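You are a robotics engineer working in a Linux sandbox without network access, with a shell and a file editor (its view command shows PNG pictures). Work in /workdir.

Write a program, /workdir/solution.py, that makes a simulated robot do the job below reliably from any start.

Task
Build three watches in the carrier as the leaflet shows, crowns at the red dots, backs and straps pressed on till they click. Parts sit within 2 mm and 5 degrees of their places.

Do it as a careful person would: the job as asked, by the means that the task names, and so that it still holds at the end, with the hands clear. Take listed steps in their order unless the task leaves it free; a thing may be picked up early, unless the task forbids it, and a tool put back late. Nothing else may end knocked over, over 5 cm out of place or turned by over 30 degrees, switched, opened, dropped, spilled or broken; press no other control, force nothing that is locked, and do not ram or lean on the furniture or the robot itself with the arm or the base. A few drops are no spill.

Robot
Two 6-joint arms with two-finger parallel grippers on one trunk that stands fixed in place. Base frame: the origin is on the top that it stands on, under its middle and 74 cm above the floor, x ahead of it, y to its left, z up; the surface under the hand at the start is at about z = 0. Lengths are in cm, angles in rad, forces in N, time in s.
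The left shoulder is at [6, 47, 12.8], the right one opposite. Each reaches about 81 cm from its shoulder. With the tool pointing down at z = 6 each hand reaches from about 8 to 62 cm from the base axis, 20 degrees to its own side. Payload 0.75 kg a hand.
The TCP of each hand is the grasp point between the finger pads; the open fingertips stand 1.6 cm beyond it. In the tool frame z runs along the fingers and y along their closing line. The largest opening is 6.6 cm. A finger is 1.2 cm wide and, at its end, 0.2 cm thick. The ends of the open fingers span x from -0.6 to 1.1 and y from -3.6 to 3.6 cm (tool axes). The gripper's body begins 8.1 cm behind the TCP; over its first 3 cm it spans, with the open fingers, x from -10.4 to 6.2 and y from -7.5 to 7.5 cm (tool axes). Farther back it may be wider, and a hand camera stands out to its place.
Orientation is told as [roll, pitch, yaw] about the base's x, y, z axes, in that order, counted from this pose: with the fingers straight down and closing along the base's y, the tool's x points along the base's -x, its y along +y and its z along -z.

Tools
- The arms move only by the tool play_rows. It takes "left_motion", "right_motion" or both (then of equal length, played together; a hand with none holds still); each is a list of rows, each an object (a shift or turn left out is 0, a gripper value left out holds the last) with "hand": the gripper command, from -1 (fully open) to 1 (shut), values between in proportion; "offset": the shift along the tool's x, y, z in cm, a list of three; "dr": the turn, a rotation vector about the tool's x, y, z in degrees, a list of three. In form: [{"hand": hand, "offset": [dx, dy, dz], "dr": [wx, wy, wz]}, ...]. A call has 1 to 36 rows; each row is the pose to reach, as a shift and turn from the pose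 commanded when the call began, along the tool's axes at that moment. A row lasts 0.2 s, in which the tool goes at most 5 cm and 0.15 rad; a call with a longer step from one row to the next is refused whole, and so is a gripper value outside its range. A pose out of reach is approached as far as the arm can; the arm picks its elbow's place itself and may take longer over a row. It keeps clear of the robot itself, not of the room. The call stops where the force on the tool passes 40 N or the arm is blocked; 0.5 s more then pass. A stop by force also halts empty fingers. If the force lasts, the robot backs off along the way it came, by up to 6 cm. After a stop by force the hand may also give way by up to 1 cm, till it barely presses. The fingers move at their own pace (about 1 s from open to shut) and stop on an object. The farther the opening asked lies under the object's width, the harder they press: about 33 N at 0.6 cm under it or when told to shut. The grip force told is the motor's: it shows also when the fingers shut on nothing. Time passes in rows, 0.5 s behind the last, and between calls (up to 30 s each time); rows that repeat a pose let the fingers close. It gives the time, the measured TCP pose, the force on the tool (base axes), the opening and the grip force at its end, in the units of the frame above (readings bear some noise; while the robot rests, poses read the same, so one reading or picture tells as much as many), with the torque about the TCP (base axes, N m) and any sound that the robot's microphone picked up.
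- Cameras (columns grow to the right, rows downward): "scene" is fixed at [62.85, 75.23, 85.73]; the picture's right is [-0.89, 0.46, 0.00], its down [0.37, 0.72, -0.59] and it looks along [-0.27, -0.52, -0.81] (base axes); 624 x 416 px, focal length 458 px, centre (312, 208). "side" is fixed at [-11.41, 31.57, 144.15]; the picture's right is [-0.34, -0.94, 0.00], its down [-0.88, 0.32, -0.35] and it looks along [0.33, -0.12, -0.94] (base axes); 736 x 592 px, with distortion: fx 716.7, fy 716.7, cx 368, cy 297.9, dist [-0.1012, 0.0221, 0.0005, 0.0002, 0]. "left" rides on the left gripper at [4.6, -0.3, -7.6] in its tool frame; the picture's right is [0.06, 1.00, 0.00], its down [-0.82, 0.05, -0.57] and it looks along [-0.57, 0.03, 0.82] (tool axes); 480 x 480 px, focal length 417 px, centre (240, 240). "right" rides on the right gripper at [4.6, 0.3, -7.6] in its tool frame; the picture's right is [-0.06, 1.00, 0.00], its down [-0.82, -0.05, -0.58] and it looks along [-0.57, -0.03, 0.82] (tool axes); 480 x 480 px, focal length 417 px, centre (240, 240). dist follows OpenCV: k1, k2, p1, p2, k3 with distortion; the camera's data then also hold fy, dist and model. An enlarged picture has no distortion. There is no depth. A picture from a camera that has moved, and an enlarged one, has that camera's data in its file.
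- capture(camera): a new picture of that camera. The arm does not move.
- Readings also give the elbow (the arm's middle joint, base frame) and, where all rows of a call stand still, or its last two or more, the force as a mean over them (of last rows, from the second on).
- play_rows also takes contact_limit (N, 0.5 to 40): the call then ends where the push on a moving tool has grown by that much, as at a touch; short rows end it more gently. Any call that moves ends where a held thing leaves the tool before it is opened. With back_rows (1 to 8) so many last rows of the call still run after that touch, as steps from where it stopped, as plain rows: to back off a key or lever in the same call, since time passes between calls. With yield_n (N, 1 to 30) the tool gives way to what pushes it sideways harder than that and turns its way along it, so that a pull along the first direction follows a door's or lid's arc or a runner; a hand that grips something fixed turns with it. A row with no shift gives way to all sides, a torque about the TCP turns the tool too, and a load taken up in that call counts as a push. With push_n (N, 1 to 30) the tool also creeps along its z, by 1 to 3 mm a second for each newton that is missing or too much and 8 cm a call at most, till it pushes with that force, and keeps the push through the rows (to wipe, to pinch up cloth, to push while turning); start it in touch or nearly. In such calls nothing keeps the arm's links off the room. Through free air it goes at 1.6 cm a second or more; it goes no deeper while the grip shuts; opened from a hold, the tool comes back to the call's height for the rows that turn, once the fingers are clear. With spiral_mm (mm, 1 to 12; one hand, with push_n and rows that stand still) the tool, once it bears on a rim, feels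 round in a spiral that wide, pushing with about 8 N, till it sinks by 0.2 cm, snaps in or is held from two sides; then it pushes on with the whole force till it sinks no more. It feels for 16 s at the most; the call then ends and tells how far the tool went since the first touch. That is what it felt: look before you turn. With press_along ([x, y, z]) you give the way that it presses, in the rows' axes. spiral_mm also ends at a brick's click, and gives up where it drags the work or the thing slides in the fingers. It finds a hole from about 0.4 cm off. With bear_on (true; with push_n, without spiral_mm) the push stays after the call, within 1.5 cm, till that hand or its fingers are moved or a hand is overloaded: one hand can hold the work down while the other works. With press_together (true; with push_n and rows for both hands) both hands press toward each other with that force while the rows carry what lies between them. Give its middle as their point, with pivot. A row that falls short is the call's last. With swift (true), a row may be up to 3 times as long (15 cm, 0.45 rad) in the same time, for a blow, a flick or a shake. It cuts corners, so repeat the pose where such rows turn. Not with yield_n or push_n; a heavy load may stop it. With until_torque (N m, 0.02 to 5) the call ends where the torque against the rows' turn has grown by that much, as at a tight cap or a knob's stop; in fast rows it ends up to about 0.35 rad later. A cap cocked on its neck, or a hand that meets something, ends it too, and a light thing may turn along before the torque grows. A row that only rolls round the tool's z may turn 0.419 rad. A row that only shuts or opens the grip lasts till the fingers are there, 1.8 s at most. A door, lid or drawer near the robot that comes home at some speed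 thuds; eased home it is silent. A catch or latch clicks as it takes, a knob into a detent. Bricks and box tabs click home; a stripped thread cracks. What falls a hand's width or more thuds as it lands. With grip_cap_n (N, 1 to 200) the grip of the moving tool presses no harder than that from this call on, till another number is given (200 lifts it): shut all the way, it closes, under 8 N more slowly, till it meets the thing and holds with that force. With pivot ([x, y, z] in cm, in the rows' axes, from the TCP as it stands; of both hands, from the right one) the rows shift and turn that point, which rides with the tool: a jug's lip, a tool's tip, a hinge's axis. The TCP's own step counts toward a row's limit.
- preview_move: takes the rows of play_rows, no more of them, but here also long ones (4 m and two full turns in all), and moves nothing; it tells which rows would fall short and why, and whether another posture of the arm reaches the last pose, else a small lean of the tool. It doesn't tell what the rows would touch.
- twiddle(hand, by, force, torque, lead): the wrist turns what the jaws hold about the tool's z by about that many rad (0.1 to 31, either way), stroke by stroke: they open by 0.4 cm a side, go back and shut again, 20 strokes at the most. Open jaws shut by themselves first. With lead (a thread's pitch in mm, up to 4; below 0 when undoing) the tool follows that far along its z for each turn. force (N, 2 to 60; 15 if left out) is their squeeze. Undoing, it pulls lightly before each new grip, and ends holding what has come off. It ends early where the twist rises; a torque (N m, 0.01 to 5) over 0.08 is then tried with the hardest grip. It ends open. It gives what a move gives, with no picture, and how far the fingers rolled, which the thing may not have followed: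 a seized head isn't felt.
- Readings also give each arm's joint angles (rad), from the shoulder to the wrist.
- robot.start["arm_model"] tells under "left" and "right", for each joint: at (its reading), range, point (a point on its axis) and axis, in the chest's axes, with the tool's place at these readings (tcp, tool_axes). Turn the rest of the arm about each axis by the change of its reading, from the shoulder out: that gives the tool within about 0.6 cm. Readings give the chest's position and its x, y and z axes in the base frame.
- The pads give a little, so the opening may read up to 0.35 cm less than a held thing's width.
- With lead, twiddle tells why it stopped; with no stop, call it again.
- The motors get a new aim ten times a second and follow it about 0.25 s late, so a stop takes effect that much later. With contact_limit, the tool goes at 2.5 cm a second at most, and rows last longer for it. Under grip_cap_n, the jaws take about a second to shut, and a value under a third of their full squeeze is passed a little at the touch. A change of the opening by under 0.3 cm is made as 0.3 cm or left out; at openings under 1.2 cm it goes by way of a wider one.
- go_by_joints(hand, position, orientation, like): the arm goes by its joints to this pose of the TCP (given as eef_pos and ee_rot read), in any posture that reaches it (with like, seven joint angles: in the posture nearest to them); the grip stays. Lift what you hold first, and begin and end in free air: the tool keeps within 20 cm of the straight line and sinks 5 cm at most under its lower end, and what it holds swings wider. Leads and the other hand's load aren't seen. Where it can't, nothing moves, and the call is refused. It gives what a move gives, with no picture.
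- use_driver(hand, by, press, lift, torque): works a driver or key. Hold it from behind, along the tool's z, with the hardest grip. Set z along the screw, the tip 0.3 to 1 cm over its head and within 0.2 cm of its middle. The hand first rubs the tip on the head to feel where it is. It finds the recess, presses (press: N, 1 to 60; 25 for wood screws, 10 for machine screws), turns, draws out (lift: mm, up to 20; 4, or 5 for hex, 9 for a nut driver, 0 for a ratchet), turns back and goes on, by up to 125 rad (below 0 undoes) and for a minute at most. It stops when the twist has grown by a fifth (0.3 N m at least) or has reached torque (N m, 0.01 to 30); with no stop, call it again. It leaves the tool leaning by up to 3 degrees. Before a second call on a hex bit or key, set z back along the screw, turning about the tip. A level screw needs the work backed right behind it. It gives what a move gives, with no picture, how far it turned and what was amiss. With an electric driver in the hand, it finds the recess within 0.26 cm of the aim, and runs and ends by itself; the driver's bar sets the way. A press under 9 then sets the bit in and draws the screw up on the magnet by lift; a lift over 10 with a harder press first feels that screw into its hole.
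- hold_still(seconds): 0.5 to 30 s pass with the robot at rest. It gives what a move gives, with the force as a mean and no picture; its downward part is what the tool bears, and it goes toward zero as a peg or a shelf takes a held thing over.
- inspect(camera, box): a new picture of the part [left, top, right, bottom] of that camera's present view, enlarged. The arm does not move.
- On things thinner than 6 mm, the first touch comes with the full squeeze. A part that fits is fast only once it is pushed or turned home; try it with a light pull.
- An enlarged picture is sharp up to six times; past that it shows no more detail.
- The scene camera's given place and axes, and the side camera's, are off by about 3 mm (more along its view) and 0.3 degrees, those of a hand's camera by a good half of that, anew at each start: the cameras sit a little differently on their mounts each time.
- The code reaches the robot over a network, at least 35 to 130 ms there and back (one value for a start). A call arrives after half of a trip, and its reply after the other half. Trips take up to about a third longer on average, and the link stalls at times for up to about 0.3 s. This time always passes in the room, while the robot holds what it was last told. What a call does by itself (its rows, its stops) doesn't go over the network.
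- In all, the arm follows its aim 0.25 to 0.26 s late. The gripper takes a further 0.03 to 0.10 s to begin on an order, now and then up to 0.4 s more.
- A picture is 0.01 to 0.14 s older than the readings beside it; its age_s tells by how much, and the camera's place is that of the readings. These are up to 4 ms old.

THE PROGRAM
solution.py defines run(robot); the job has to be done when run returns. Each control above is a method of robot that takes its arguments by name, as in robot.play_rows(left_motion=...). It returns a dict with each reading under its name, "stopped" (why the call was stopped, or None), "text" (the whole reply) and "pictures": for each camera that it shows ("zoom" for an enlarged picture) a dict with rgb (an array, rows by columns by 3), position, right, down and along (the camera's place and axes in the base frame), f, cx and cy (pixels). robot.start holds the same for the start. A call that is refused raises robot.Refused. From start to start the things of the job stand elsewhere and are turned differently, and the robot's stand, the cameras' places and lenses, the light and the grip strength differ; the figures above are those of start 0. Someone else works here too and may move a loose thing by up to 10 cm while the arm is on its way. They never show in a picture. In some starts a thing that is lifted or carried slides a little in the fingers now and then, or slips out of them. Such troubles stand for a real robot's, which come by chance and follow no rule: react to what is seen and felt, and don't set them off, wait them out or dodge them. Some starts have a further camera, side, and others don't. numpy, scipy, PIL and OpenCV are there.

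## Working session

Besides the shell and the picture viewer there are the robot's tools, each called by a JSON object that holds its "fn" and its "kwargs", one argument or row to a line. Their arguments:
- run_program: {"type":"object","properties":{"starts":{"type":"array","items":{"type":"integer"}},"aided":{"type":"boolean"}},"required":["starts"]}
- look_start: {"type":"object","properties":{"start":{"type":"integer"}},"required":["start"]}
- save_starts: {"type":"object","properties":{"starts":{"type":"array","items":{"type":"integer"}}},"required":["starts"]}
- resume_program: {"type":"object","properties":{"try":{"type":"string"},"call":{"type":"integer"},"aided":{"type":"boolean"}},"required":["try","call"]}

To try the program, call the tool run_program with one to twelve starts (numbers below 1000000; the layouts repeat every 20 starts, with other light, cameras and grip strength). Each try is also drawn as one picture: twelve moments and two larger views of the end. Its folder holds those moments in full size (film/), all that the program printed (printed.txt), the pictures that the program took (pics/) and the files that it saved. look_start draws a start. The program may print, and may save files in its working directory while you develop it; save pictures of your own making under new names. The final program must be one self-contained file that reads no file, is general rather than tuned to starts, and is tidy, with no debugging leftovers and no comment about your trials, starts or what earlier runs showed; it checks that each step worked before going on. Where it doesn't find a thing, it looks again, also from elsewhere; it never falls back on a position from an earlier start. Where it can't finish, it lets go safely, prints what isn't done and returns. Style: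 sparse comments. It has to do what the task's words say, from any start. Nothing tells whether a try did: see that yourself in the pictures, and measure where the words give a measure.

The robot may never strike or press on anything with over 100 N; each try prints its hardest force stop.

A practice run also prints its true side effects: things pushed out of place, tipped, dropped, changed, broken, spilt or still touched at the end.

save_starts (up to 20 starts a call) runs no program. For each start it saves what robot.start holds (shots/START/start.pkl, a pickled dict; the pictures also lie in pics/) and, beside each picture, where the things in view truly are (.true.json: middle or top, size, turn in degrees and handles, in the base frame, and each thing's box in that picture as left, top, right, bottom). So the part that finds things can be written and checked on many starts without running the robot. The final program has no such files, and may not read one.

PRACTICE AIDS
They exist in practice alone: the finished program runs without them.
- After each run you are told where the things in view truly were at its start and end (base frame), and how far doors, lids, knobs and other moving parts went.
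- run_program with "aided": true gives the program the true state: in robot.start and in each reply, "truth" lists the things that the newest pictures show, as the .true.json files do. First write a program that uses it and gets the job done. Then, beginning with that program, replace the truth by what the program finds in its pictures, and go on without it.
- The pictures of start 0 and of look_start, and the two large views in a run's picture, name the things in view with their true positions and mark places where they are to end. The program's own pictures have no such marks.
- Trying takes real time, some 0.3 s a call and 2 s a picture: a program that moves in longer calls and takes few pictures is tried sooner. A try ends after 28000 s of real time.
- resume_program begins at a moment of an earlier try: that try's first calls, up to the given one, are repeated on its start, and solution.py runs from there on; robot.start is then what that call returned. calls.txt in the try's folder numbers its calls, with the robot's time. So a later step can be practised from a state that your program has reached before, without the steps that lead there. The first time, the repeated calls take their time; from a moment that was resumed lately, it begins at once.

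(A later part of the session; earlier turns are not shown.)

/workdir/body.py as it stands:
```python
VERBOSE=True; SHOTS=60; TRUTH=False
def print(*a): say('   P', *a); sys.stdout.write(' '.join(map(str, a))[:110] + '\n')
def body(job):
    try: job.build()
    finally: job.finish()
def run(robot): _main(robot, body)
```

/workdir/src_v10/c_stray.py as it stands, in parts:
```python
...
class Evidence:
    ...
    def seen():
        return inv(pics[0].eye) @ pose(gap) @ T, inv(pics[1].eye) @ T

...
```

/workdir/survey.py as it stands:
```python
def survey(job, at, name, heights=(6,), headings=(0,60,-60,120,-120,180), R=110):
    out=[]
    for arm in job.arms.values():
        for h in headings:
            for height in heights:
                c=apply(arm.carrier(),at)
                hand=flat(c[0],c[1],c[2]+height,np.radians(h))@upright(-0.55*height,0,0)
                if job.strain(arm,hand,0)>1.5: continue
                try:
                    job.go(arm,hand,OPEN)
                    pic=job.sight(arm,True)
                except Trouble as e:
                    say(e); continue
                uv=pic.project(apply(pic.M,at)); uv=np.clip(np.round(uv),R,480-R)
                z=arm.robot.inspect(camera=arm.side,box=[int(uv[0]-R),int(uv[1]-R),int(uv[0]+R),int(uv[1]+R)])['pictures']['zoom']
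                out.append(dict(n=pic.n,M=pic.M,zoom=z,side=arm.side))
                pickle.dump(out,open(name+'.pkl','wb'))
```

{"fn": "run_program", "kwargs": {
  "starts": [140,141,142,143,144,145,146,147,148,149,150,151]
}}

```text
start 140: the program ran to its end; ended at 1294 s after 864 calls; force stops 0; side effects: none; picture: runs/061_start140/film.png
truly, at the start (base frame, cm): black watch case middle [32.7, 29.3, 0.5], turned -119.0 degrees; framed main board middle [49.9, 45.0, 1.5], turned -85.0 degrees; silver watch cell middle [42.4, 44.3, 1.5], turned -85.0 degrees; white watch case middle [37.7, 59.0, 0.5], turned 56.0 degrees; framed main board middle [50.6, 37.5, 1.5], turned -85.0 degrees; silver watch cell middle [43.1, 36.8, 1.5], turned -85.0 degrees; pink watch case middle [30.7, 43.9, 0.5], turned 101.0 degrees; framed main board middle [51.3, 30.1, 1.5], turned -85.0 degrees; silver watch cell middle [43.8, 29.3, 1.5], turned -85.0 degrees; black back cover middle [19.3, -26.0, 1.6], turned -111.0 degrees; black buckle strap middle [31.0, -29.8, 1.4], turned -111.0 degrees; black holed strap middle [30.6, -34.5, 1.3], turned -111.0 degrees; white back cover middle [24.6, -12.0, 1.6], turned -111.0 degrees; white buckle strap middle [37.4, -12.5, 1.4], turned -111.0 degrees; white holed strap middle [37.1, -17.3, 1.3], turned -111.0 degrees; pink back cover middle [22.0, -19.0, 1.6], turned -111.0 degrees
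truly, at the end (base frame, cm): black watch case middle [35.0, 17.9, 1.9], turned -90.0 degrees; framed main board middle [34.9, 1.9, 1.9], turned -91.0 degrees; white watch case middle [35.0, 9.9, 1.9], turned -90.0 degrees; framed main board middle [35.0, 18.0, 1.9], turned -90.0 degrees; silver watch cell middle [34.6, 10.0, 2.0], turned -91.0 degrees; pink watch case middle [35.0, 1.8, 1.9], turned -90.0 degrees; framed main board middle [35.0, 10.0, 1.9], turned -90.0 degrees; silver watch cell middle [34.6, 1.9, 2.0], turned -91.0 degrees; black back cover middle [35.0, 18.0, 2.6], turned -90.0 degrees; black buckle strap middle [28.0, 18.0, 2.2], turned -90.0 degrees; black holed strap middle [43.2, 18.0, 2.1], turned -90.0 degrees; white back cover middle [35.0, 10.0, 2.6], turned -91.0 degrees; white buckle strap middle [28.0, 10.0, 2.2], turned -90.0 degrees; white holed strap middle [43.2, 10.0, 2.1], turned -90.0 degrees; pink back cover middle [35.0, 2.0, 2.6], turned -89.0 degrees; pink buckle strap middle [28.0, 2.0, 2.2], turned -90.0 degrees
the three watches are built
real 1408.026710510254

start 141: the program ran to its end; ended at 1369 s after 976 calls; force stops 0; side effects: none; picture: runs/061_start141/film.png
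truly, at the start (base frame, cm): black watch case middle [30.3, 15.5, 0.5], turned 62.0 degrees; framed main board middle [50.1, 25.1, 1.5], turned -90.0 degrees; silver watch cell middle [42.5, 25.0, 1.5], turned -90.0 degrees; white watch case middle [20.7, 20.2, 0.5], turned -115.0 degrees; framed main board middle [50.2, 17.6, 1.5], turned -90.0 degrees; silver watch cell middle [42.6, 17.5, 1.5], turned -90.0 degrees; pink watch case middle [18.3, 32.7, 0.5], turned -53.0 degrees; framed main board middle [50.2, 10.1, 1.5], turned -90.0 degrees; silver watch cell middle [42.6, 10.0, 1.5], turned -90.0 degrees; black back cover middle [27.0, -50.2, 1.6], turned -100.0 degrees; black buckle strap middle [39.1, -51.8, 1.4], turned -100.0 degrees; black holed strap middle [39.6, -56.5, 1.3], turned -100.0 degrees; white back cover middle [29.6, -35.4, 1.6], turned -100.0 degrees; white buckle strap middle [42.4, -33.7, 1.4], turned -100.0 degrees; white holed strap middle [42.9, -38.4, 1.3], turned -100.0 degrees; pink back cover middle [28.3, -42.8, 1.6], turned -100.0 degrees
truly, at the end (base frame, cm): black watch case middle [35.0, -2.1, 1.9], turned -90.0 degrees; framed main board middle [35.0, -18.0, 1.9], turned -90.0 degrees; silver watch cell middle [34.6, -9.9, 2.0], turned -89.0 degrees; white watch case middle [35.0, -10.1, 1.9], turned -89.0 degrees; framed main board middle [34.9, -1.9, 1.9], turned -90.0 degrees; silver watch cell middle [34.7, -18.0, 2.0], turned -90.0 degrees; pink watch case middle [35.0, -18.2, 1.9], turned -90.0 degrees; framed main board middle [35.0, -10.0, 1.9], turned -89.0 degrees; silver watch cell middle [34.5, -2.0, 2.0], turned -90.0 degrees; black back cover middle [35.0, -2.0, 2.6], turned -90.0 degrees; black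 buckle strap middle [28.0, -1.9, 2.2], turned -91.0 degrees; black holed strap middle [43.2, -2.0, 2.1], turned -90.0 degrees; white back cover middle [35.0, -10.0, 2.6], turned -90.0 degrees; white buckle strap middle [28.1, -10.1, 2.2], turned -89.0 degrees; white holed strap middle [43.3, -9.9, 2.1], turned -90.0 degrees; pink back cover middle [35.0, -18.0, 2.6], turned -90.0 degrees
the fingers missed the board of the white watch
the board of the white watch is not where it was seen
the three watches are built
real 1492.772979259491

start 142: the program ran to its end; ended at 1957 s after 1397 calls; force stops 0; side effects: none; picture: runs/061_start142/film.png
truly, at the start (base frame, cm): black watch case middle [31.7, 29.5, 0.5], turned -97.0 degrees; framed main board middle [51.2, 40.1, 1.5], turned -96.0 degrees; silver watch cell middle [43.6, 41.0, 1.5], turned -96.0 degrees; white watch case middle [25.0, 37.8, 0.5], turned 127.0 degrees; framed main board middle [50.3, 32.7, 1.5], turned -96.0 degrees; silver watch cell middle [42.8, 33.5, 1.5], turned -96.0 degrees; pink watch case middle [16.7, 9.5, 0.5], turned -144.0 degrees; framed main board middle [49.5, 25.2, 1.5], turned -96.0 degrees; silver watch cell middle [41.9, 26.1, 1.5], turned -96.0 degrees; black back cover middle [22.1, -42.5, 1.6], turned -86.0 degrees; black buckle strap middle [34.3, -41.2, 1.4], turned -86.0 degrees; black holed strap middle [35.9, -45.7, 1.3], turned -86.0 degrees; white back cover middle [21.2, -27.6, 1.6], turned -86.0 degrees; white buckle strap middle [33.1, -22.8, 1.4], turned -86.0 degrees; white holed strap middle [34.8, -27.3, 1.3], turned -86.0 degrees; pink back cover middle [21.6, -35.0, 1.6], turned -86.0 degrees
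truly, at the end (base frame, cm): black watch case middle [35.0, 7.8, 1.9], turned -91.0 degrees; white watch case middle [35.0, -0.2, 1.9], turned -91.0 degrees; framed main board middle [35.0, 8.0, 1.9], turned -91.0 degrees; silver watch cell middle [34.6, -8.0, 2.0], turned -91.0 degrees; pink watch case middle [35.0, -8.2, 1.9], turned -90.0 degrees; framed main board middle [35.0, -0.1, 1.9], turned -91.0 degrees; silver watch cell middle [34.7, 7.9, 2.0], turned -91.0 degrees; black back cover middle [35.0, 8.0, 2.6], turned -91.0 degrees; black buckle strap middle [28.1, 8.1, 2.2], turned -91.0 degrees; black holed strap middle [43.3, 7.8, 2.1], turned -91.0 degrees; white back cover middle [35.0, 0.0, 2.6], turned -91.0 degrees; white buckle strap middle [28.1, 0.0, 2.2], turned -90.0 degrees; white holed strap middle [43.3, -0.2, 2.1], turned -91.0 degrees; pink back cover middle [35.0, -8.0, 2.6], turned -90.0 degrees; pink buckle strap middle [28.0, -8.1, 2.2], turned -89.0 degrees; pink holed strap middle [43.3, -8.1, 2.1], turned -91.0 degrees
the left arm was stopped: stopped in row 4 (left hand): the held thing left the tool; the commanded pose is no
the hand did not come to rest over the holed strap of the white watch
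the hand did not come to rest over the holed strap of the white watch
the hand did not come to rest over the holed strap of the white watch
the hand did not come to rest over the holed strap of the white watch
the hand did not come to rest over the holed strap of the white watch
the hand did not come to rest over the holed strap of the white watch
the hand did not come to rest over the holed strap of the white watch
the hand did not come to rest over the holed strap of the white watch
the hand did not come to rest over the holed strap of the white watch
the three watches are built
real 1973.9404788017273

start 143: the program ran to its end; ended at 1362 s after 941 calls; force stops 0; side effects: none; picture: runs/061_start143/film.png
truly, at the start (base frame, cm): black watch case middle [40.0, 39.2, 0.5], turned 13.0 degrees; framed main board middle [48.2, 24.4, 1.5], turned -84.0 degrees; silver watch cell middle [40.6, 23.7, 1.5], turned -84.0 degrees; white watch case middle [15.8, -4.9, 0.5], turned 157.0 degrees; framed main board middle [48.9, 16.9, 1.5], turned -84.0 degrees; silver watch cell middle [41.3, 16.2, 1.5], turned -84.0 degrees; pink watch case middle [15.6, 24.0, 0.5], turned -62.0 degrees; framed main board middle [49.6, 9.5, 1.5], turned -84.0 degrees; silver watch cell middle [42.0, 8.7, 1.5], turned -84.0 degrees; black back cover middle [23.5, -46.9, 1.6], turned -112.0 degrees; black buckle strap middle [35.1, -50.9, 1.4], turned -112.0 degrees; black holed strap middle [34.6, -55.7, 1.3], turned -112.0 degrees; white back cover middle [29.0, -33.0, 1.6], turned -112.0 degrees; white buckle strap middle [41.8, -33.8, 1.4], turned -112.0 degrees; white holed strap middle [41.4, -38.5, 1.3], turned -112.0 degrees; pink back cover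 middle [26.2, -40.0, 1.6], turned -112.0 degrees
truly, at the end (base frame, cm): black watch case middle [35.0, -2.1, 1.9], turned -91.0 degrees; framed main board middle [35.0, -18.1, 1.9], turned -90.0 degrees; silver watch cell middle [34.7, -10.0, 2.0], turned -90.0 degrees; white watch case middle [35.0, -10.1, 1.9], turned -89.0 degrees; framed main board middle [35.0, -2.0, 1.9], turned -91.0 degrees; silver watch cell middle [34.7, -18.0, 2.0], turned -90.0 degrees; pink watch case middle [35.0, -18.2, 1.9], turned -90.0 degrees; framed main board middle [35.0, -10.0, 1.9], turned -90.0 degrees; silver watch cell middle [34.6, -1.9, 2.1], turned -91.0 degrees; black back cover middle [35.0, -2.0, 2.6], turned -91.0 degrees; black buckle strap middle [28.1, -2.0, 2.2], turned -90.0 degrees; black holed strap middle [43.3, -2.1, 2.1], turned -90.0 degrees; white back cover middle [35.0, -10.0, 2.6], turned -90.0 degrees; white buckle strap middle [28.1, -10.1, 2.2], turned -90.0 degrees; white holed strap middle [43.3, -10.0, 2.1], turned -90.0 degrees; pink back cover middle [35.0, -18.0, 2.6], turned -90.0 degrees
the carrier is not where it was
the three watches are built
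real 1492.6320168972015

start 144: the program ran to its end; ended at 1804 s after 1275 calls; force stops 0; side effects: none; picture: runs/061_start144/film.png
truly, at the start (base frame, cm): black watch case middle [26.4, 26.9, 0.5], turned -66.0 degrees; framed main board middle [46.1, 36.2, 1.5], turned -81.0 degrees; silver watch cell middle [38.6, 35.0, 1.5], turned -81.0 degrees; white watch case middle [27.5, 18.2, 0.5], turned 87.0 degrees; framed main board middle [47.2, 28.8, 1.5], turned -81.0 degrees; silver watch cell middle [39.7, 27.6, 1.5], turned -81.0 degrees; pink watch case middle [21.3, 35.8, 0.5], turned 59.0 degrees; framed main board middle [48.4, 21.3, 1.5], turned -81.0 degrees; silver watch cell middle [40.9, 20.2, 1.5], turned -81.0 degrees; black back cover middle [28.9, -37.4, 1.6], turned -99.0 degrees; black buckle strap middle [41.0, -38.8, 1.4], turned -99.0 degrees; black holed strap middle [41.6, -43.5, 1.3], turned -99.0 degrees; white back cover middle [31.2, -22.6, 1.6], turned -99.0 degrees; white buckle strap middle [43.9, -20.6, 1.4], turned -99.0 degrees; white holed strap middle [44.5, -25.3, 1.3], turned -99.0 degrees; pink back cover middle [30.0, -30.0, 1.6], turned -99.0 degrees
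truly, at the end (base frame, cm): black watch case middle [35.0, 7.9, 1.9], turned -90.0 degrees; framed main board middle [35.0, 0.0, 1.9], turned -90.0 degrees; silver watch cell middle [34.7, -0.1, 2.0], turned -90.0 degrees; white watch case middle [35.0, -0.2, 1.9], turned -90.0 degrees; framed main board middle [34.9, -8.1, 1.9], turned -90.0 degrees; silver watch cell middle [34.6, -8.1, 2.0], turned -90.0 degrees; pink watch case middle [35.0, -8.2, 1.9], turned -90.0 degrees; framed main board middle [35.0, 8.1, 1.9], turned -90.0 degrees; black back cover middle [35.0, 8.0, 2.6], turned -90.0 degrees; black buckle strap middle [28.0, 8.0, 2.2], turned -89.0 degrees; black holed strap middle [43.2, 8.0, 2.1], turned -90.0 degrees; white back cover middle [35.0, 0.0, 2.6], turned -90.0 degrees; white buckle strap middle [28.0, -0.1, 2.2], turned -89.0 degrees; white holed strap middle [43.2, 0.0, 2.1], turned -90.0 degrees; pink back cover middle [35.0, -8.0, 2.6], turned -90.0 degrees; pink buckle strap middle [28.1, -8.0, 2.2], turned -91.0 degrees
the fingers missed the board of the pink watch
the fingers missed the board of the black watch
the fingers missed the board of the black watch
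the back of the black watch did not go down into its place
the three watches are built
real 1875.4580419063568

start 145: the program ran to its end; ended at 1436 s after 954 calls; force stops 0; side effects: none; picture: runs/061_start145/film.png
truly, at the start (base frame, cm): black watch case middle [30.9, 50.4, 0.5], turned 108.0 degrees; framed main board middle [41.9, 35.3, 1.5], turned -82.0 degrees; silver watch cell middle [34.4, 34.3, 1.5], turned -82.0 degrees; white watch case middle [26.1, 21.3, 0.5], turned 179.0 degrees; framed main board middle [42.9, 27.9, 1.5], turned -82.0 degrees; silver watch cell middle [35.4, 26.9, 1.5], turned -82.0 degrees; pink watch case middle [21.4, 33.3, 0.5], turned -114.0 degrees; framed main board middle [44.0, 20.5, 1.5], turned -82.0 degrees; silver watch cell middle [36.4, 19.4, 1.5], turned -82.0 degrees; black back cover middle [23.1, -43.4, 1.6], turned -78.0 degrees; black buckle strap middle [35.0, -40.3, 1.4], turned -78.0 degrees; black holed strap middle [37.2, -44.6, 1.3], turned -78.0 degrees; white back cover middle [20.0, -28.7, 1.6], turned -78.0 degrees; white buckle strap middle [31.2, -22.3, 1.4], turned -78.0 degrees; white holed strap middle [33.4, -26.5, 1.3], turned -78.0 degrees; pink back cover middle [21.6, -36.1, 1.6], turned -78.0 degrees
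truly, at the end (base frame, cm): black watch case middle [30.0, 7.9, 1.9], turned -90.0 degrees; framed main board middle [30.0, 8.1, 1.9], turned -90.0 degrees; silver watch cell middle [29.7, 8.0, 2.0], turned -91.0 degrees; white watch case middle [30.0, -0.1, 1.9], turned -90.0 degrees; framed main board middle [30.0, -8.0, 1.9], turned -91.0 degrees; silver watch cell middle [29.7, -8.0, 2.0], turned -91.0 degrees; pink watch case middle [30.0, -8.2, 1.9], turned -91.0 degrees; framed main board middle [30.0, 0.1, 1.9], turned -90.0 degrees; silver watch cell middle [29.6, 0.0, 2.0], turned -91.0 degrees; black back cover middle [30.0, 8.0, 2.6], turned -91.0 degrees; black buckle strap middle [23.0, 8.1, 2.2], turned -91.0 degrees; black holed strap middle [38.2, 8.1, 2.1], turned -90.0 degrees; white back cover middle [30.0, 0.0, 2.6], turned -90.0 degrees; white buckle strap middle [23.0, 0.1, 2.2], turned -90.0 degrees; white holed strap middle [38.2, 0.1, 2.1], turned -90.0 degrees; pink back cover middle [30.0, -8.0, 2.6], turned -91.0 degrees
the fingers missed the board of the pink watch
the three watches are built
real 1506.8612596988678

start 146: the program ran to its end; ended at 1409 s after 935 calls; force stops 1, the hardest at 40 N; side effects: none; picture: runs/061_start146/film.png
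truly, at the start (base frame, cm): black watch case middle [21.8, 32.2, 0.5], turned 137.0 degrees; framed main board middle [48.6, 34.4, 1.5], turned -85.0 degrees; silver watch cell middle [41.0, 33.7, 1.5], turned -85.0 degrees; white watch case middle [26.5, 21.2, 0.5], turned 130.0 degrees; framed main board middle [49.2, 26.9, 1.5], turned -85.0 degrees; silver watch cell middle [41.6, 26.3, 1.5], turned -85.0 degrees; pink watch case middle [27.6, 40.2, 0.5], turned -86.0 degrees; framed main board middle [49.9, 19.4, 1.5], turned -85.0 degrees; silver watch cell middle [42.3, 18.8, 1.5], turned -85.0 degrees; black back cover middle [27.2, -41.3, 1.6], turned -74.0 degrees; black buckle strap middle [38.7, -37.3, 1.4], turned -74.0 degrees; black holed strap middle [41.3, -41.4, 1.3], turned -74.0 degrees; white back cover middle [23.0, -26.8, 1.6], turned -74.0 degrees; white buckle strap middle [33.7, -19.6, 1.4], turned -74.0 degrees; white holed strap middle [36.3, -23.7, 1.3], turned -74.0 degrees; pink back cover middle [25.1, -34.1, 1.6], turned -74.0 degrees
truly, at the end (base frame, cm): black watch case middle [35.0, 7.9, 1.9], turned -90.0 degrees; framed main board middle [35.0, -8.0, 1.9], turned -89.0 degrees; silver watch cell middle [34.6, 0.0, 2.0], turned -90.0 degrees; white watch case middle [35.0, -0.2, 1.9], turned -90.0 degrees; framed main board middle [34.9, 0.0, 1.9], turned -90.0 degrees; pink watch case middle [35.0, -8.1, 1.9], turned -89.0 degrees; framed main board middle [35.0, 8.0, 1.9], turned -91.0 degrees; silver watch cell middle [34.7, -8.0, 2.0], turned -89.0 degrees; black back cover middle [35.0, 8.1, 2.6], turned -91.0 degrees; black buckle strap middle [28.1, 8.0, 2.2], turned -90.0 degrees; black holed strap middle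 [43.3, 8.1, 2.1], turned -90.0 degrees; white back cover middle [35.0, 0.0, 2.6], turned -91.0 degrees; white buckle strap middle [28.0, 0.0, 2.2], turned -90.0 degrees; white holed strap middle [43.3, 0.0, 2.1], turned -90.0 degrees; pink back cover middle [35.0, -8.0, 2.6], turned -90.0 degrees; pink buckle strap middle [28.1, -8.1, 2.2], turned -89.0 degrees
the left arm was stopped: stopped in row 1 (left hand): the held thing left the tool; the commanded pose is no
the three watches are built
real 1506.1072175502777

start 147: the program ran to its end; ended at 1472 s after 1012 calls; force stops 0; side effects: none; picture: runs/061_start147/film.png
truly, at the start (base frame, cm): black watch case middle [9.7, 30.1, 0.5], turned -82.0 degrees; framed main board middle [39.6, 51.5, 1.5], turned -90.0 degrees; silver watch cell middle [32.0, 51.6, 1.5], turned -90.0 degrees; white watch case middle [19.9, 38.5, 0.5], turned -42.0 degrees; framed main board middle [39.5, 44.0, 1.5], turned -90.0 degrees; silver watch cell middle [31.9, 44.1, 1.5], turned -90.0 degrees; pink watch case middle [56.1, 32.2, 0.5], turned -54.0 degrees; framed main board middle [39.5, 36.5, 1.5], turned -90.0 degrees; silver watch cell middle [31.9, 36.6, 1.5], turned -90.0 degrees; black back cover middle [21.3, -27.1, 1.6], turned -95.0 degrees; black buckle strap middle [33.5, -27.6, 1.4], turned -95.0 degrees; black holed strap middle [34.4, -32.3, 1.3], turned -95.0 degrees; white back cover middle [22.6, -12.2, 1.6], turned -95.0 degrees; white buckle strap middle [35.2, -9.3, 1.4], turned -95.0 degrees; white holed strap middle [36.1, -14.0, 1.3], turned -95.0 degrees; pink back cover middle [22.0, -19.7, 1.6], turned -95.0 degrees
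truly, at the end (base frame, cm): black watch case middle [25.0, 17.8, 1.9], turned -90.0 degrees; framed main board middle [24.9, 17.9, 1.9], turned -90.0 degrees; silver watch cell middle [24.6, 10.0, 2.0], turned -91.0 degrees; white watch case middle [25.0, 9.9, 1.9], turned -90.0 degrees; framed main board middle [25.0, 10.1, 1.9], turned -90.0 degrees; silver watch cell middle [24.7, 1.9, 2.1], turned -90.0 degrees; pink watch case middle [25.0, 1.8, 1.9], turned -90.0 degrees; framed main board middle [25.0, 2.0, 1.9], turned -90.0 degrees; silver watch cell middle [24.6, 17.9, 2.0], turned -90.0 degrees; black back cover middle [25.0, 18.0, 2.6], turned -90.0 degrees; black buckle strap middle [18.0, 18.0, 2.2], turned -90.0 degrees; black holed strap middle [33.3, 17.9, 2.1], turned -90.0 degrees; white back cover middle [25.0, 10.0, 2.6], turned -89.0 degrees; white buckle strap middle [18.1, 10.1, 2.2], turned -90.0 degrees; white holed strap middle [33.3, 10.0, 2.1], turned -90.0 degrees; pink back cover middle [25.0, 2.0, 2.6], turned -90.0 degrees
the case of the black watch is not where it was seen
the cell of the white watch has slid in the fingers
the cell of the white watch has slid in the fingers
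the cell of the white watch has slid in the fingers
the three watches are built
real 1629.0751643180847

start 148: the program ran to its end; ended at 1356 s after 925 calls; force stops 0; side effects: none; picture: runs/061_start148/film.png
truly, at the start (base frame, cm): black watch case middle [30.4, 37.9, 0.5], turned 144.0 degrees; framed main board middle [50.1, 28.8, 1.5], turned -89.0 degrees; silver watch cell middle [42.5, 28.7, 1.5], turned -89.0 degrees; white watch case middle [24.6, 19.2, 0.5], turned 163.0 degrees; framed main board middle [50.2, 21.3, 1.5], turned -89.0 degrees; silver watch cell middle [42.6, 21.2, 1.5], turned -89.0 degrees; pink watch case middle [48.8, 44.1, 0.5], turned 96.0 degrees; framed main board middle [50.2, 13.8, 1.5], turned -89.0 degrees; silver watch cell middle [42.7, 13.7, 1.5], turned -89.0 degrees; black back cover middle [32.6, -48.3, 1.6], turned -66.0 degrees; black buckle strap middle [43.5, -42.7, 1.4], turned -66.0 degrees; black holed strap middle [46.6, -46.3, 1.3], turned -66.0 degrees; white back cover middle [26.4, -34.6, 1.6], turned -66.0 degrees; white buckle strap middle [35.9, -25.9, 1.4], turned -66.0 degrees; white holed strap middle [39.0, -29.5, 1.3], turned -66.0 degrees; pink back cover middle [29.5, -41.4, 1.6], turned -66.0 degrees
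truly, at the end (base frame, cm): black watch case middle [34.9, 2.9, 1.9], turned -90.0 degrees; framed main board middle [34.9, -13.1, 1.9], turned -90.0 degrees; silver watch cell middle [34.6, -5.0, 2.0], turned -91.0 degrees; white watch case middle [35.0, -5.2, 1.9], turned -90.0 degrees; framed main board middle [34.9, -5.0, 1.9], turned -90.0 degrees; pink watch case middle [35.0, -13.2, 1.9], turned -90.0 degrees; framed main board middle [35.0, 3.1, 1.9], turned -90.0 degrees; silver watch cell middle [34.6, 3.1, 2.0], turned -90.0 degrees; black back cover middle [34.9, 3.1, 2.6], turned -89.0 degrees; black buckle strap middle [28.0, 3.1, 2.2], turned -90.0 degrees; black holed strap middle [43.2, 3.0, 2.1], turned -90.0 degrees; white back cover middle [35.0, -5.0, 2.6], turned -90.0 degrees; white buckle strap middle [28.0, -5.0, 2.2], turned -91.0 degrees; white holed strap middle [43.2, -5.1, 2.1], turned -90.0 degrees; pink back cover middle [35.0, -13.0, 2.6], turned -90.0 degrees; pink buckle strap middle [28.0, -12.9, 2.2], turned -91.0 degrees
the right arm was stopped: stopped in row 4 (right hand): the held thing left the tool; the commanded pose is 
the three watches are built
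real 1462.2526524066925

start 149: the program ran to its end; ended at 1968 s after 1449 calls; force stops 0; side effects: none; picture: runs/061_start149/film.png
truly, at the start (base frame, cm): black watch case middle [60.2, 34.6, 0.5], turned 127.0 degrees; framed main board middle [49.7, 35.5, 1.5], turned -95.0 degrees; silver watch cell middle [42.1, 36.2, 1.5], turned -95.0 degrees; white watch case middle [43.6, 46.4, 0.5], turned -19.0 degrees; framed main board middle [49.1, 28.1, 1.5], turned -95.0 degrees; silver watch cell middle [41.5, 28.7, 1.5], turned -95.0 degrees; pink watch case middle [29.0, 41.1, 0.5], turned -128.0 degrees; framed main board middle [48.5, 20.6, 1.5], turned -95.0 degrees; silver watch cell middle [41.0, 21.2, 1.5], turned -95.0 degrees; black back cover middle [23.8, -38.9, 1.6], turned -115.0 degrees; black buckle strap middle [35.2, -43.5, 1.4], turned -115.0 degrees; black holed strap middle [34.5, -48.2, 1.3], turned -115.0 degrees; white back cover middle [30.1, -25.3, 1.6], turned -115.0 degrees; white buckle strap middle [42.9, -26.8, 1.4], turned -115.0 degrees; white holed strap middle [42.2, -31.5, 1.3], turned -115.0 degrees; pink back cover middle [27.0, -32.1, 1.6], turned -115.0 degrees
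truly, at the end (base frame, cm): black watch case middle [34.9, 7.9, 1.9], turned -90.0 degrees; framed main board middle [35.0, -8.0, 1.9], turned -91.0 degrees; silver watch cell middle [34.6, -8.0, 2.0], turned -92.0 degrees; white watch case middle [35.0, -0.2, 1.9], turned -91.0 degrees; framed main board middle [34.9, 8.0, 1.9], turned -90.0 degrees; silver watch cell middle [34.6, 8.0, 2.0], turned -90.0 degrees; pink watch case middle [35.0, -8.1, 1.9], turned -90.0 degrees; framed main board middle [35.0, 0.0, 1.9], turned -91.0 degrees; silver watch cell middle [34.7, 0.0, 2.0], turned -91.0 degrees; black back cover middle [34.9, 8.1, 2.6], turned -90.0 degrees; black buckle strap middle [28.0, 8.0, 2.2], turned -90.0 degrees; black holed strap middle [43.2, 8.1, 2.1], turned -90.0 degrees; white back cover middle [35.0, 0.0, 2.6], turned -91.0 degrees; white buckle strap middle [28.1, 0.1, 2.2], turned -91.0 degrees; white holed strap middle [43.3, 0.0, 2.1], turned -89.0 degrees; pink back cover middle [35.0, -8.0, 2.6], turned -90.0 degrees
the right arm was stopped: stopped in row 4 (right hand): the held thing left the tool; the commanded pose is 
the three watches are built
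real 2082.714159011841

start 150: the program ran to its end; ended at 1451 s after 960 calls; force stops 0; side effects: none; picture: runs/061_start150/film.png
truly, at the start (base frame, cm): black watch case middle [19.0, 26.4, 0.5], turned -119.0 degrees; framed main board middle [50.1, 35.3, 1.5], turned -89.0 degrees; silver watch cell middle [42.5, 35.2, 1.5], turned -89.0 degrees; white watch case middle [32.1, 22.0, 0.5], turned 77.0 degrees; framed main board middle [50.2, 27.8, 1.5], turned -89.0 degrees; silver watch cell middle [42.6, 27.7, 1.5], turned -89.0 degrees; pink watch case middle [30.8, 35.1, 0.5], turned -137.0 degrees; framed main board middle [50.4, 20.3, 1.5], turned -89.0 degrees; silver watch cell middle [42.8, 20.2, 1.5], turned -89.0 degrees; black back cover middle [26.2, -36.5, 1.6], turned -100.0 degrees; black buckle strap middle [38.4, -38.0, 1.4], turned -100.0 degrees; black holed strap middle [38.9, -42.8, 1.3], turned -100.0 degrees; white back cover middle [28.9, -21.7, 1.6], turned -100.0 degrees; white buckle strap middle [41.7, -19.9, 1.4], turned -100.0 degrees; white holed strap middle [42.2, -24.7, 1.3], turned -100.0 degrees; pink back cover middle [27.6, -29.1, 1.6], turned -100.0 degrees
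truly, at the end (base frame, cm): black watch case middle [34.9, 7.9, 1.9], turned -90.0 degrees; framed main board middle [35.0, 0.0, 1.9], turned -90.0 degrees; silver watch cell middle [34.7, -8.0, 2.0], turned -91.0 degrees; white watch case middle [35.0, -0.2, 1.9], turned -90.0 degrees; framed main board middle [35.0, -8.0, 1.9], turned -91.0 degrees; silver watch cell middle [34.6, 8.0, 2.0], turned -90.0 degrees; pink watch case middle [35.0, -8.2, 1.9], turned -91.0 degrees; framed main board middle [34.9, 8.1, 1.9], turned -90.0 degrees; silver watch cell middle [34.6, 0.0, 2.0], turned -90.0 degrees; black back cover middle [34.9, 8.1, 2.6], turned -90.0 degrees; black buckle strap middle [28.0, 8.1, 2.2], turned -90.0 degrees; black holed strap middle [43.2, 8.0, 2.1], turned -91.0 degrees; white back cover middle [35.0, 0.0, 2.6], turned -90.0 degrees; white buckle strap middle [28.0, 0.0, 2.2], turned -90.0 degrees; white holed strap middle [43.3, 0.0, 2.1], turned -90.0 degrees; pink back cover middle [35.0, -8.0, 2.6], turned -91.0 degrees
the left arm was stopped: stopped in row 12 (left hand): the held thing left the tool; the commanded pose is n
the three watches are built
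real 1536.9473524093628

start 151: the program ran to its end; ended at 1288 s after 877 calls; force stops 0; side effects: none; picture: runs/061_start151/film.png
truly, at the start (base frame, cm): black watch case middle [7.8, 21.6, 0.5], turned -19.0 degrees; framed main board middle [38.5, 36.3, 1.5], turned -92.0 degrees; silver watch cell middle [30.9, 36.6, 1.5], turned -92.0 degrees; white watch case middle [17.4, 19.7, 0.5], turned -46.0 degrees; framed main board middle [38.2, 28.8, 1.5], turned -92.0 degrees; silver watch cell middle [30.6, 29.1, 1.5], turned -92.0 degrees; pink watch case middle [35.4, 48.0, 0.5], turned 146.0 degrees; framed main board middle [37.9, 21.4, 1.5], turned -92.0 degrees; silver watch cell middle [30.3, 21.7, 1.5], turned -92.0 degrees; black back cover middle [21.6, -40.8, 1.6], turned -74.0 degrees; black buckle strap middle [33.2, -36.8, 1.4], turned -74.0 degrees; black holed strap middle [35.7, -40.9, 1.3], turned -74.0 degrees; white back cover middle [17.5, -26.3, 1.6], turned -74.0 degrees; white buckle strap middle [28.2, -19.1, 1.4], turned -74.0 degrees; white holed strap middle [30.7, -23.2, 1.3], turned -74.0 degrees; pink back cover middle [19.5, -33.5, 1.6], turned -74.0 degrees
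truly, at the end (base frame, cm): black watch case middle [25.0, 7.9, 1.9], turned -89.0 degrees; framed main board middle [25.0, -8.0, 1.9], turned -91.0 degrees; silver watch cell middle [24.6, -0.1, 2.0], turned -90.0 degrees; white watch case middle [25.0, -0.2, 1.9], turned -90.0 degrees; framed main board middle [25.0, 8.0, 1.9], turned -89.0 degrees; pink watch case middle [25.0, -8.2, 1.9], turned -90.0 degrees; framed main board middle [24.9, -0.1, 1.9], turned -90.0 degrees; silver watch cell middle [24.7, -7.9, 2.0], turned -91.0 degrees; black back cover middle [25.0, 8.0, 2.6], turned -89.0 degrees; black buckle strap middle [18.1, 8.0, 2.2], turned -90.0 degrees; black holed strap middle [33.3, 8.1, 2.1], turned -90.0 degrees; white back cover middle [25.0, 0.0, 2.6], turned -90.0 degrees; white buckle strap middle [18.0, 0.0, 2.2], turned -90.0 degrees; white holed strap middle [33.2, 0.0, 2.1], turned -90.0 degrees; pink back cover middle [25.0, -8.0, 2.6], turned -90.0 degrees; pink buckle strap middle [18.1, -8.0, 2.2], turned -90.0 degrees
the three watches are built
real 1422.7435111999512
```

```bash
cd /workdir; for s in $(seq 140 151); do f=runs/061_start$s/log.txt; echo $s snaps $(grep -c "heard: snap" $f) pops $(grep -c "pop" <(grep EVENT $f)) pushed $(grep -c "seen.* case .*False" $f) strapFalse $(grep -c "seen.* \(buckle\|holed\) .*False" $f) pressFalse $(grep -c "pressed.*False" $f) TB $(grep -c Traceback $f) slow: $(grep INSTALL $f | awk '{t=$0; sub(/^\[ */,"",t); sub(/ .*/,"",t); d=t-p; p=t; if(d>130){s=$0; sub(/.*INSTALL /,"",s); sub(/ watch.*/,"",s); sub(/ strap/,"",s); sub(/ of the /,"-",s); printf "%s=%d ", s, d}}'); done
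```

```text
140 snaps 9 pops 0 pushed 0 strapFalse 0 pressFalse 0 TB 0 slow:
141 snaps 9 pops 0 pushed 0 strapFalse 1 pressFalse 0 TB 0 slow: board-white=158
142 snaps 9 pops 0 pushed 0 strapFalse 11 pressFalse 0 TB 0 slow: holed-black=452 holed-white=304
143 snaps 9 pops 0 pushed 0 strapFalse 0 pressFalse 0 TB 0 slow: board-white=131
144 snaps 9 pops 0 pushed 0 strapFalse 8 pressFalse 0 TB 0 slow: board-pink=140 board-black=149 back-black=146 holed-black=363
145 snaps 9 pops 0 pushed 2 strapFalse 2 pressFalse 0 TB 0 slow: buckle-black=145
146 snaps 9 pops 0 pushed 0 strapFalse 1 pressFalse 0 TB 0 slow:
147 snaps 9 pops 0 pushed 0 strapFalse 0 pressFalse 0 TB 0 slow: cell-white=188
148 snaps 10 pops 1 pushed 0 strapFalse 0 pressFalse 0 TB 0 slow:
149 snaps 9 pops 0 pushed 0 strapFalse 19 pressFalse 0 TB 0 slow: holed-black=521 holed-black=213
150 snaps 9 pops 0 pushed 3 strapFalse 1 pressFalse 0 TB 0 slow:
151 snaps 9 pops 0 pushed 1 strapFalse 1 pressFalse 0 TB 0 slow:
```

```bash
cd /workdir && f=runs/061_start142/log.txt; n=$(grep -n "FOUND holed strap of the white" $f | head -1 | cut -d: -f1); tail -n +$n $f | grep -v "  press\|fingers" | cut -c1-135 | head -48
```

```text
[1601 c1143] FOUND holed strap of the white watch [ 29.63 -28.66   0.93 -83.89] p409
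[1604 c1145]     fit p410 holed share 0.87 n 248 err 0.33 moved [-0.7   0.22  0.29] [-0.2  0.3  1.7]
[1610 c1149]     fit p411 holed share 0.98 n 274 err 0.16 moved [-0.07 -0.23 -0.13] [1.  0.  0.3]
[1611 c1151]     fit p412 holed share 0.99 n 275 err 0.17 moved [-0.07  0.03  0.05] [ 0.1 -0.2 -0. ]
[1611 c1151]   servo True p412 [-0.01 -0.09  0.11] [ 0.3 -0.  -0.1] r 32
[1613 c1153]     fit p413 holed share 0.99 n 273 err 0.20 moved [ 0.01 -0.02 -0.04] [0.1 0.1 0.1]
[1613 c1153]   servo True p413 [-0.03 -0.09  0.04] [ 0.1  0.3 -0.4] r 32
[1616 c1155]  picked holed strap of the white watch right heading 90 lean 12 opening 2.15 8.1 [-0.03 -0.    0.04] [ 0.  -0.3  0. ]
[1620 c1157]     fit p414 carrier share 1.00 n 110 err 0.30 moved [-0.04  0.07  0.16] [ 0.5 -0.1 -0.5]
[1620 c1157]     fit p414 holed share 1.00 n 235 err 0.21 moved [-0.01  0.03  0.03] [-0.1 -0.  -0.2]
[1620 c1157]     fit p414 carrier share 1.00 n 112 err 0.31 moved [ 0.  0. -0.] [0. 0. 0.]
[1625 c1161]     fit p415 holed share 1.00 n 198 err 0.19 moved [-0.   -0.02  0.02] [-0. -0. -0.]
[1625 c1161]     fit p415 carrier share 0.99 n 89 err 0.23 moved [ 0.01 -0.02 -0.02] [0.  0.1 0.2]
[1629 c1165]     fit p416 holed share 1.00 n 198 err 0.18 moved [0.   0.01 0.  ] [-0.3 -0.  -0. ]
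[1629 c1165]     fit p416 carrier share 1.00 n 117 err 0.33 moved [-0.05  0.02  0.05] [-0. -0. -0.]
[1634 c1169]     fit p417 holed share 1.00 n 195 err 0.17 moved [-0.    0.    0.02] [-1.1 -0.  -0.1]
[1634 c1169]     fit p417 carrier share 0.99 n 107 err 0.27 moved [ 0.03 -0.02  0.02] [0. 0. 0.]
[1638 c1173]     fit p418 holed share 1.00 n 199 err 0.18 moved [-0.   -0.01  0.02] [-0.4 -0.1 -0. ]
[1638 c1173]     fit p418 carrier share 1.00 n 97 err 0.29 moved [-0.02 -0.01 -0.01] [0.  0.  0.1]
[1638 c1173]   servo False p418 [ 0.   -0.21 -0.32] [ 0.6  0.6 -0.4] r 58
[1640 c1175]     fit p419 holed share 1.00 n 185 err 0.20 moved [-0.01 -0.02  0.01] [-0.4 -0.  -0.4]
[1640 c1175]     fit p419 carrier share 0.99 n 97 err 0.31 moved [-0.03  0.02  0.03] [ 0. -0.  0.]
[1640 c1175]   servo True p419 [ 0.03 -0.08 -0.08] [-0.1  0.8 -0.4] r 58
[1645 c1179]     fit p420 carrier share 0.98 n 179 err 0.28 moved [-0.14  0.09  0.04] [0.4 0.1 0.1]
[1645 c1179]     fit p420 watch share 0.97 n 85 err 0.46 moved [0.01 0.05 0.  ] [-0.  -0.  -0.5]
[1645 c1179]     fit p420 holed share 1.00 n 148 err 0.15 moved [-0.02 -0.03  0.09] [-0.3  0.2 -0.3]
[1645 c1179]  seen p420 holed [ 0.03 -0.05  0.21] [-1.1  0.2 -0.2] True
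[1645 c1179]  put seat
[1650 c1181]     fit p421 carrier share 0.92 n 167 err 0.45 moved [ 0.45 -0.26 -0.67] [-0.5 -0.6 -0.1]
[1650 c1181]     fit p421 carrier share 0.92 n 169 err 0.45 moved [-0.   -0.    0.01] [0. 0. 0.]
[1656 c1185]     fit p422 carrier share 0.91 n 188 err 0.54 moved [ 0.03 -0.06  0.05] [-0.1  0.2  0.4]
[1660 c1189]     fit p423 carrier share 0.92 n 188 err 0.52 moved [-0.01  0.01 -0.03] [-0.1 -0.  -0. ]
[1665 c1193]     fit p424 carrier share 0.91 n 185 err 0.58 moved [-0.03  0.01 -0.  ] [-0.1  0.1 -0. ]
[1669 c1197]     fit p425 carrier share 0.91 n 182 err 0.51 moved [ 0.04 -0.01 -0.01] [ 0.2 -0.1  0. ]
[1669 c1197]   servo False p425 [-0.2  -0.21 -0.18] [-0.3  0.6 -0.2] r 56
[1669 c1197]   ! press the hand did not come to rest over the holed strap of the white watch
[1669 c1197]    P the hand did not come to rest over the holed strap of the white watch
[1674 c1200]     fit p426 carrier share 0.92 n 160 err 0.45 moved [-0.01  0.03  0.03] [-0.1 -0.1 -0.3]
[1674 c1200]     fit p426 carrier share 0.93 n 162 err 0.46 moved [ 0. -0. -0.] [0. 0. 0.]
[1679 c1204]     fit p427 carrier share 0.90 n 186 err 0.48 moved [-0.01 -0.04 -0.01] [0.  0.  0.3]
[1683 c1208]     fit p428 carrier share 0.92 n 191 err 0.59 moved [ 0.02 -0.01 -0.01] [-0.2  0.1 -0. ]
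[1688 c1212]     fit p429 carrier share 0.90 n 191 err 0.61 moved [-0.01 -0.    0.01] [ 0.1 -0.1  0.1]
[1692 c1216]     fit p430 carrier share 0.93 n 190 err 0.58 moved [-0.01  0.03 -0.02] [-0.   0.  -0.1]
[1692 c1216]   servo False p430 [-0.19 -0.21 -0.07] [-0.1  0.3 -0.1] r 56
[1692 c1216]   ! press the hand did not come to rest over the holed strap of the white watch
[1692 c1216]    P the hand did not come to rest over the holed strap of the white watch
[1696 c1219]     fit p431 carrier share 0.90 n 140 err 0.38 moved [0.01 0.02 0.02] [ 0.2 -0.2 -0.3]
[1696 c1219]     fit p431 carrier share 0.91 n 144 err 0.38 moved [ 0. -0.  0.] [-0.  0. -0.]
```

```bash
cd /workdir && ls && wc -l src/*.py && cat sm.sh && cat fin.sh mk.sh
```

```text
an1.py
an10.py
an11.py
an12.py
an13.py
an14.py
an15.py
an2.py
an3.py
an4.py
an5.py
an6.py
an7.py
an8.py
an9.py
b1.pkl
body.py
body_drop.py
body_end.py
body_flip.py
body_main.py
body_press.py
body_tid.py
body_un.py
bundle.py
carriers.pkl
col.py
cov.pkl
cov.py
cov2.py
crown.pkl
dbg.py
dev.py
dr.py
e1.py
e2.py
e3.py
e4.py
e5.py
e6.py
e7.py
e8.py
e9.py
ed.py
ep.sh
exam.pkl
fin.sh
final.py
final_v1.py
fl.sh
fp.py
geo.py
hooks.py
kin.py
laid.pkl
lg.sh
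lib0.py
lint.py
mem.txt
mk.sh
mont.py
mp.py
o1.txt
o2.txt
ov.py
p1.py
p2.py
p3.py
p4.py
p5.py
p6.py
pics
plot.py
pv.py
q1.py
q2.py
q3.py
q4.py
rec_044.pkl
resume.py
runs
sd.py
shapefit.py
shapes_p.py
shots
sk.py
sm.sh
solution.py
sp.py
src
src_v1
src_v10
src_v2
src_v3
src_v4
src_v5
src_v6
src_v7
src_v8
src_v9
st1.py
start0
survey.py
t1.py
t10.py
t11.py
t12.py
t13.py
t14.py
t15.py
t16.py
t17.py
t2.py
t20.py
t21.py
t22.py
t23.py
t3.py
t4.py
t5.py
t6.py
t7.py
t8.py
t9.py
td.py
te.py
tr.py
truth.py
ts.py
v
xd.py
xe.pkl
xe.py
xs.py
yd.py
ye.py
ye_back.pkl
ye_buckle.pkl
ye_case.pkl
ye_holed.pkl
yf.py
ys.py
yt.py
zq.py
zr.py
zv.py
zw.pkl
zw.py
zw2.py
zx.py
zy.py
zz.py
   146 src/a_geom.py
   220 src/b_view.py
   130 src/c_parts.py
   191 src/c_search.py
   205 src/c_stray.py
    50 src/d_kin.py
   276 src/e_arm.py
  1013 src/g_job.py
  2231 total
# summary of the notable lines
for r in "$@"; do for d in runs/$r*; do echo == $d; grep -E '^\[.*\](   ! |   EVENT|   TRUTH|   servo False| INSTALL.*False|  seen.*False|  pressed.*False| Traceback)' $d/log.txt | grep -v "heard: snap" | cut -c1-${W:-150} | head -${N:-30}; done; done
cd /workdir
cat src/*.py final.py | grep -v DEBUG > solution.py; python -c "import solution"
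# sh mk.sh [RUN CALL]
cd /workdir
python - "$@" <<'P' > resume.py
import sys,glob,pickle,base64,os
if len(sys.argv)<3: print('RESUME=None')
else:
    f=glob.glob('runs/%s*'%sys.argv[1])[0]+'/state.pkl'; n=int(sys.argv[2])
    print('RESUME=(%d,%r)'%(n,base64.b64encode(pickle.load(open(f,'rb'))[int(sys.argv[-1])]) if os.path.exists(f) else None))
P
cat src/*.py resume.py hooks.py survey.py body.py > solution.py; python -c "import solution"
```

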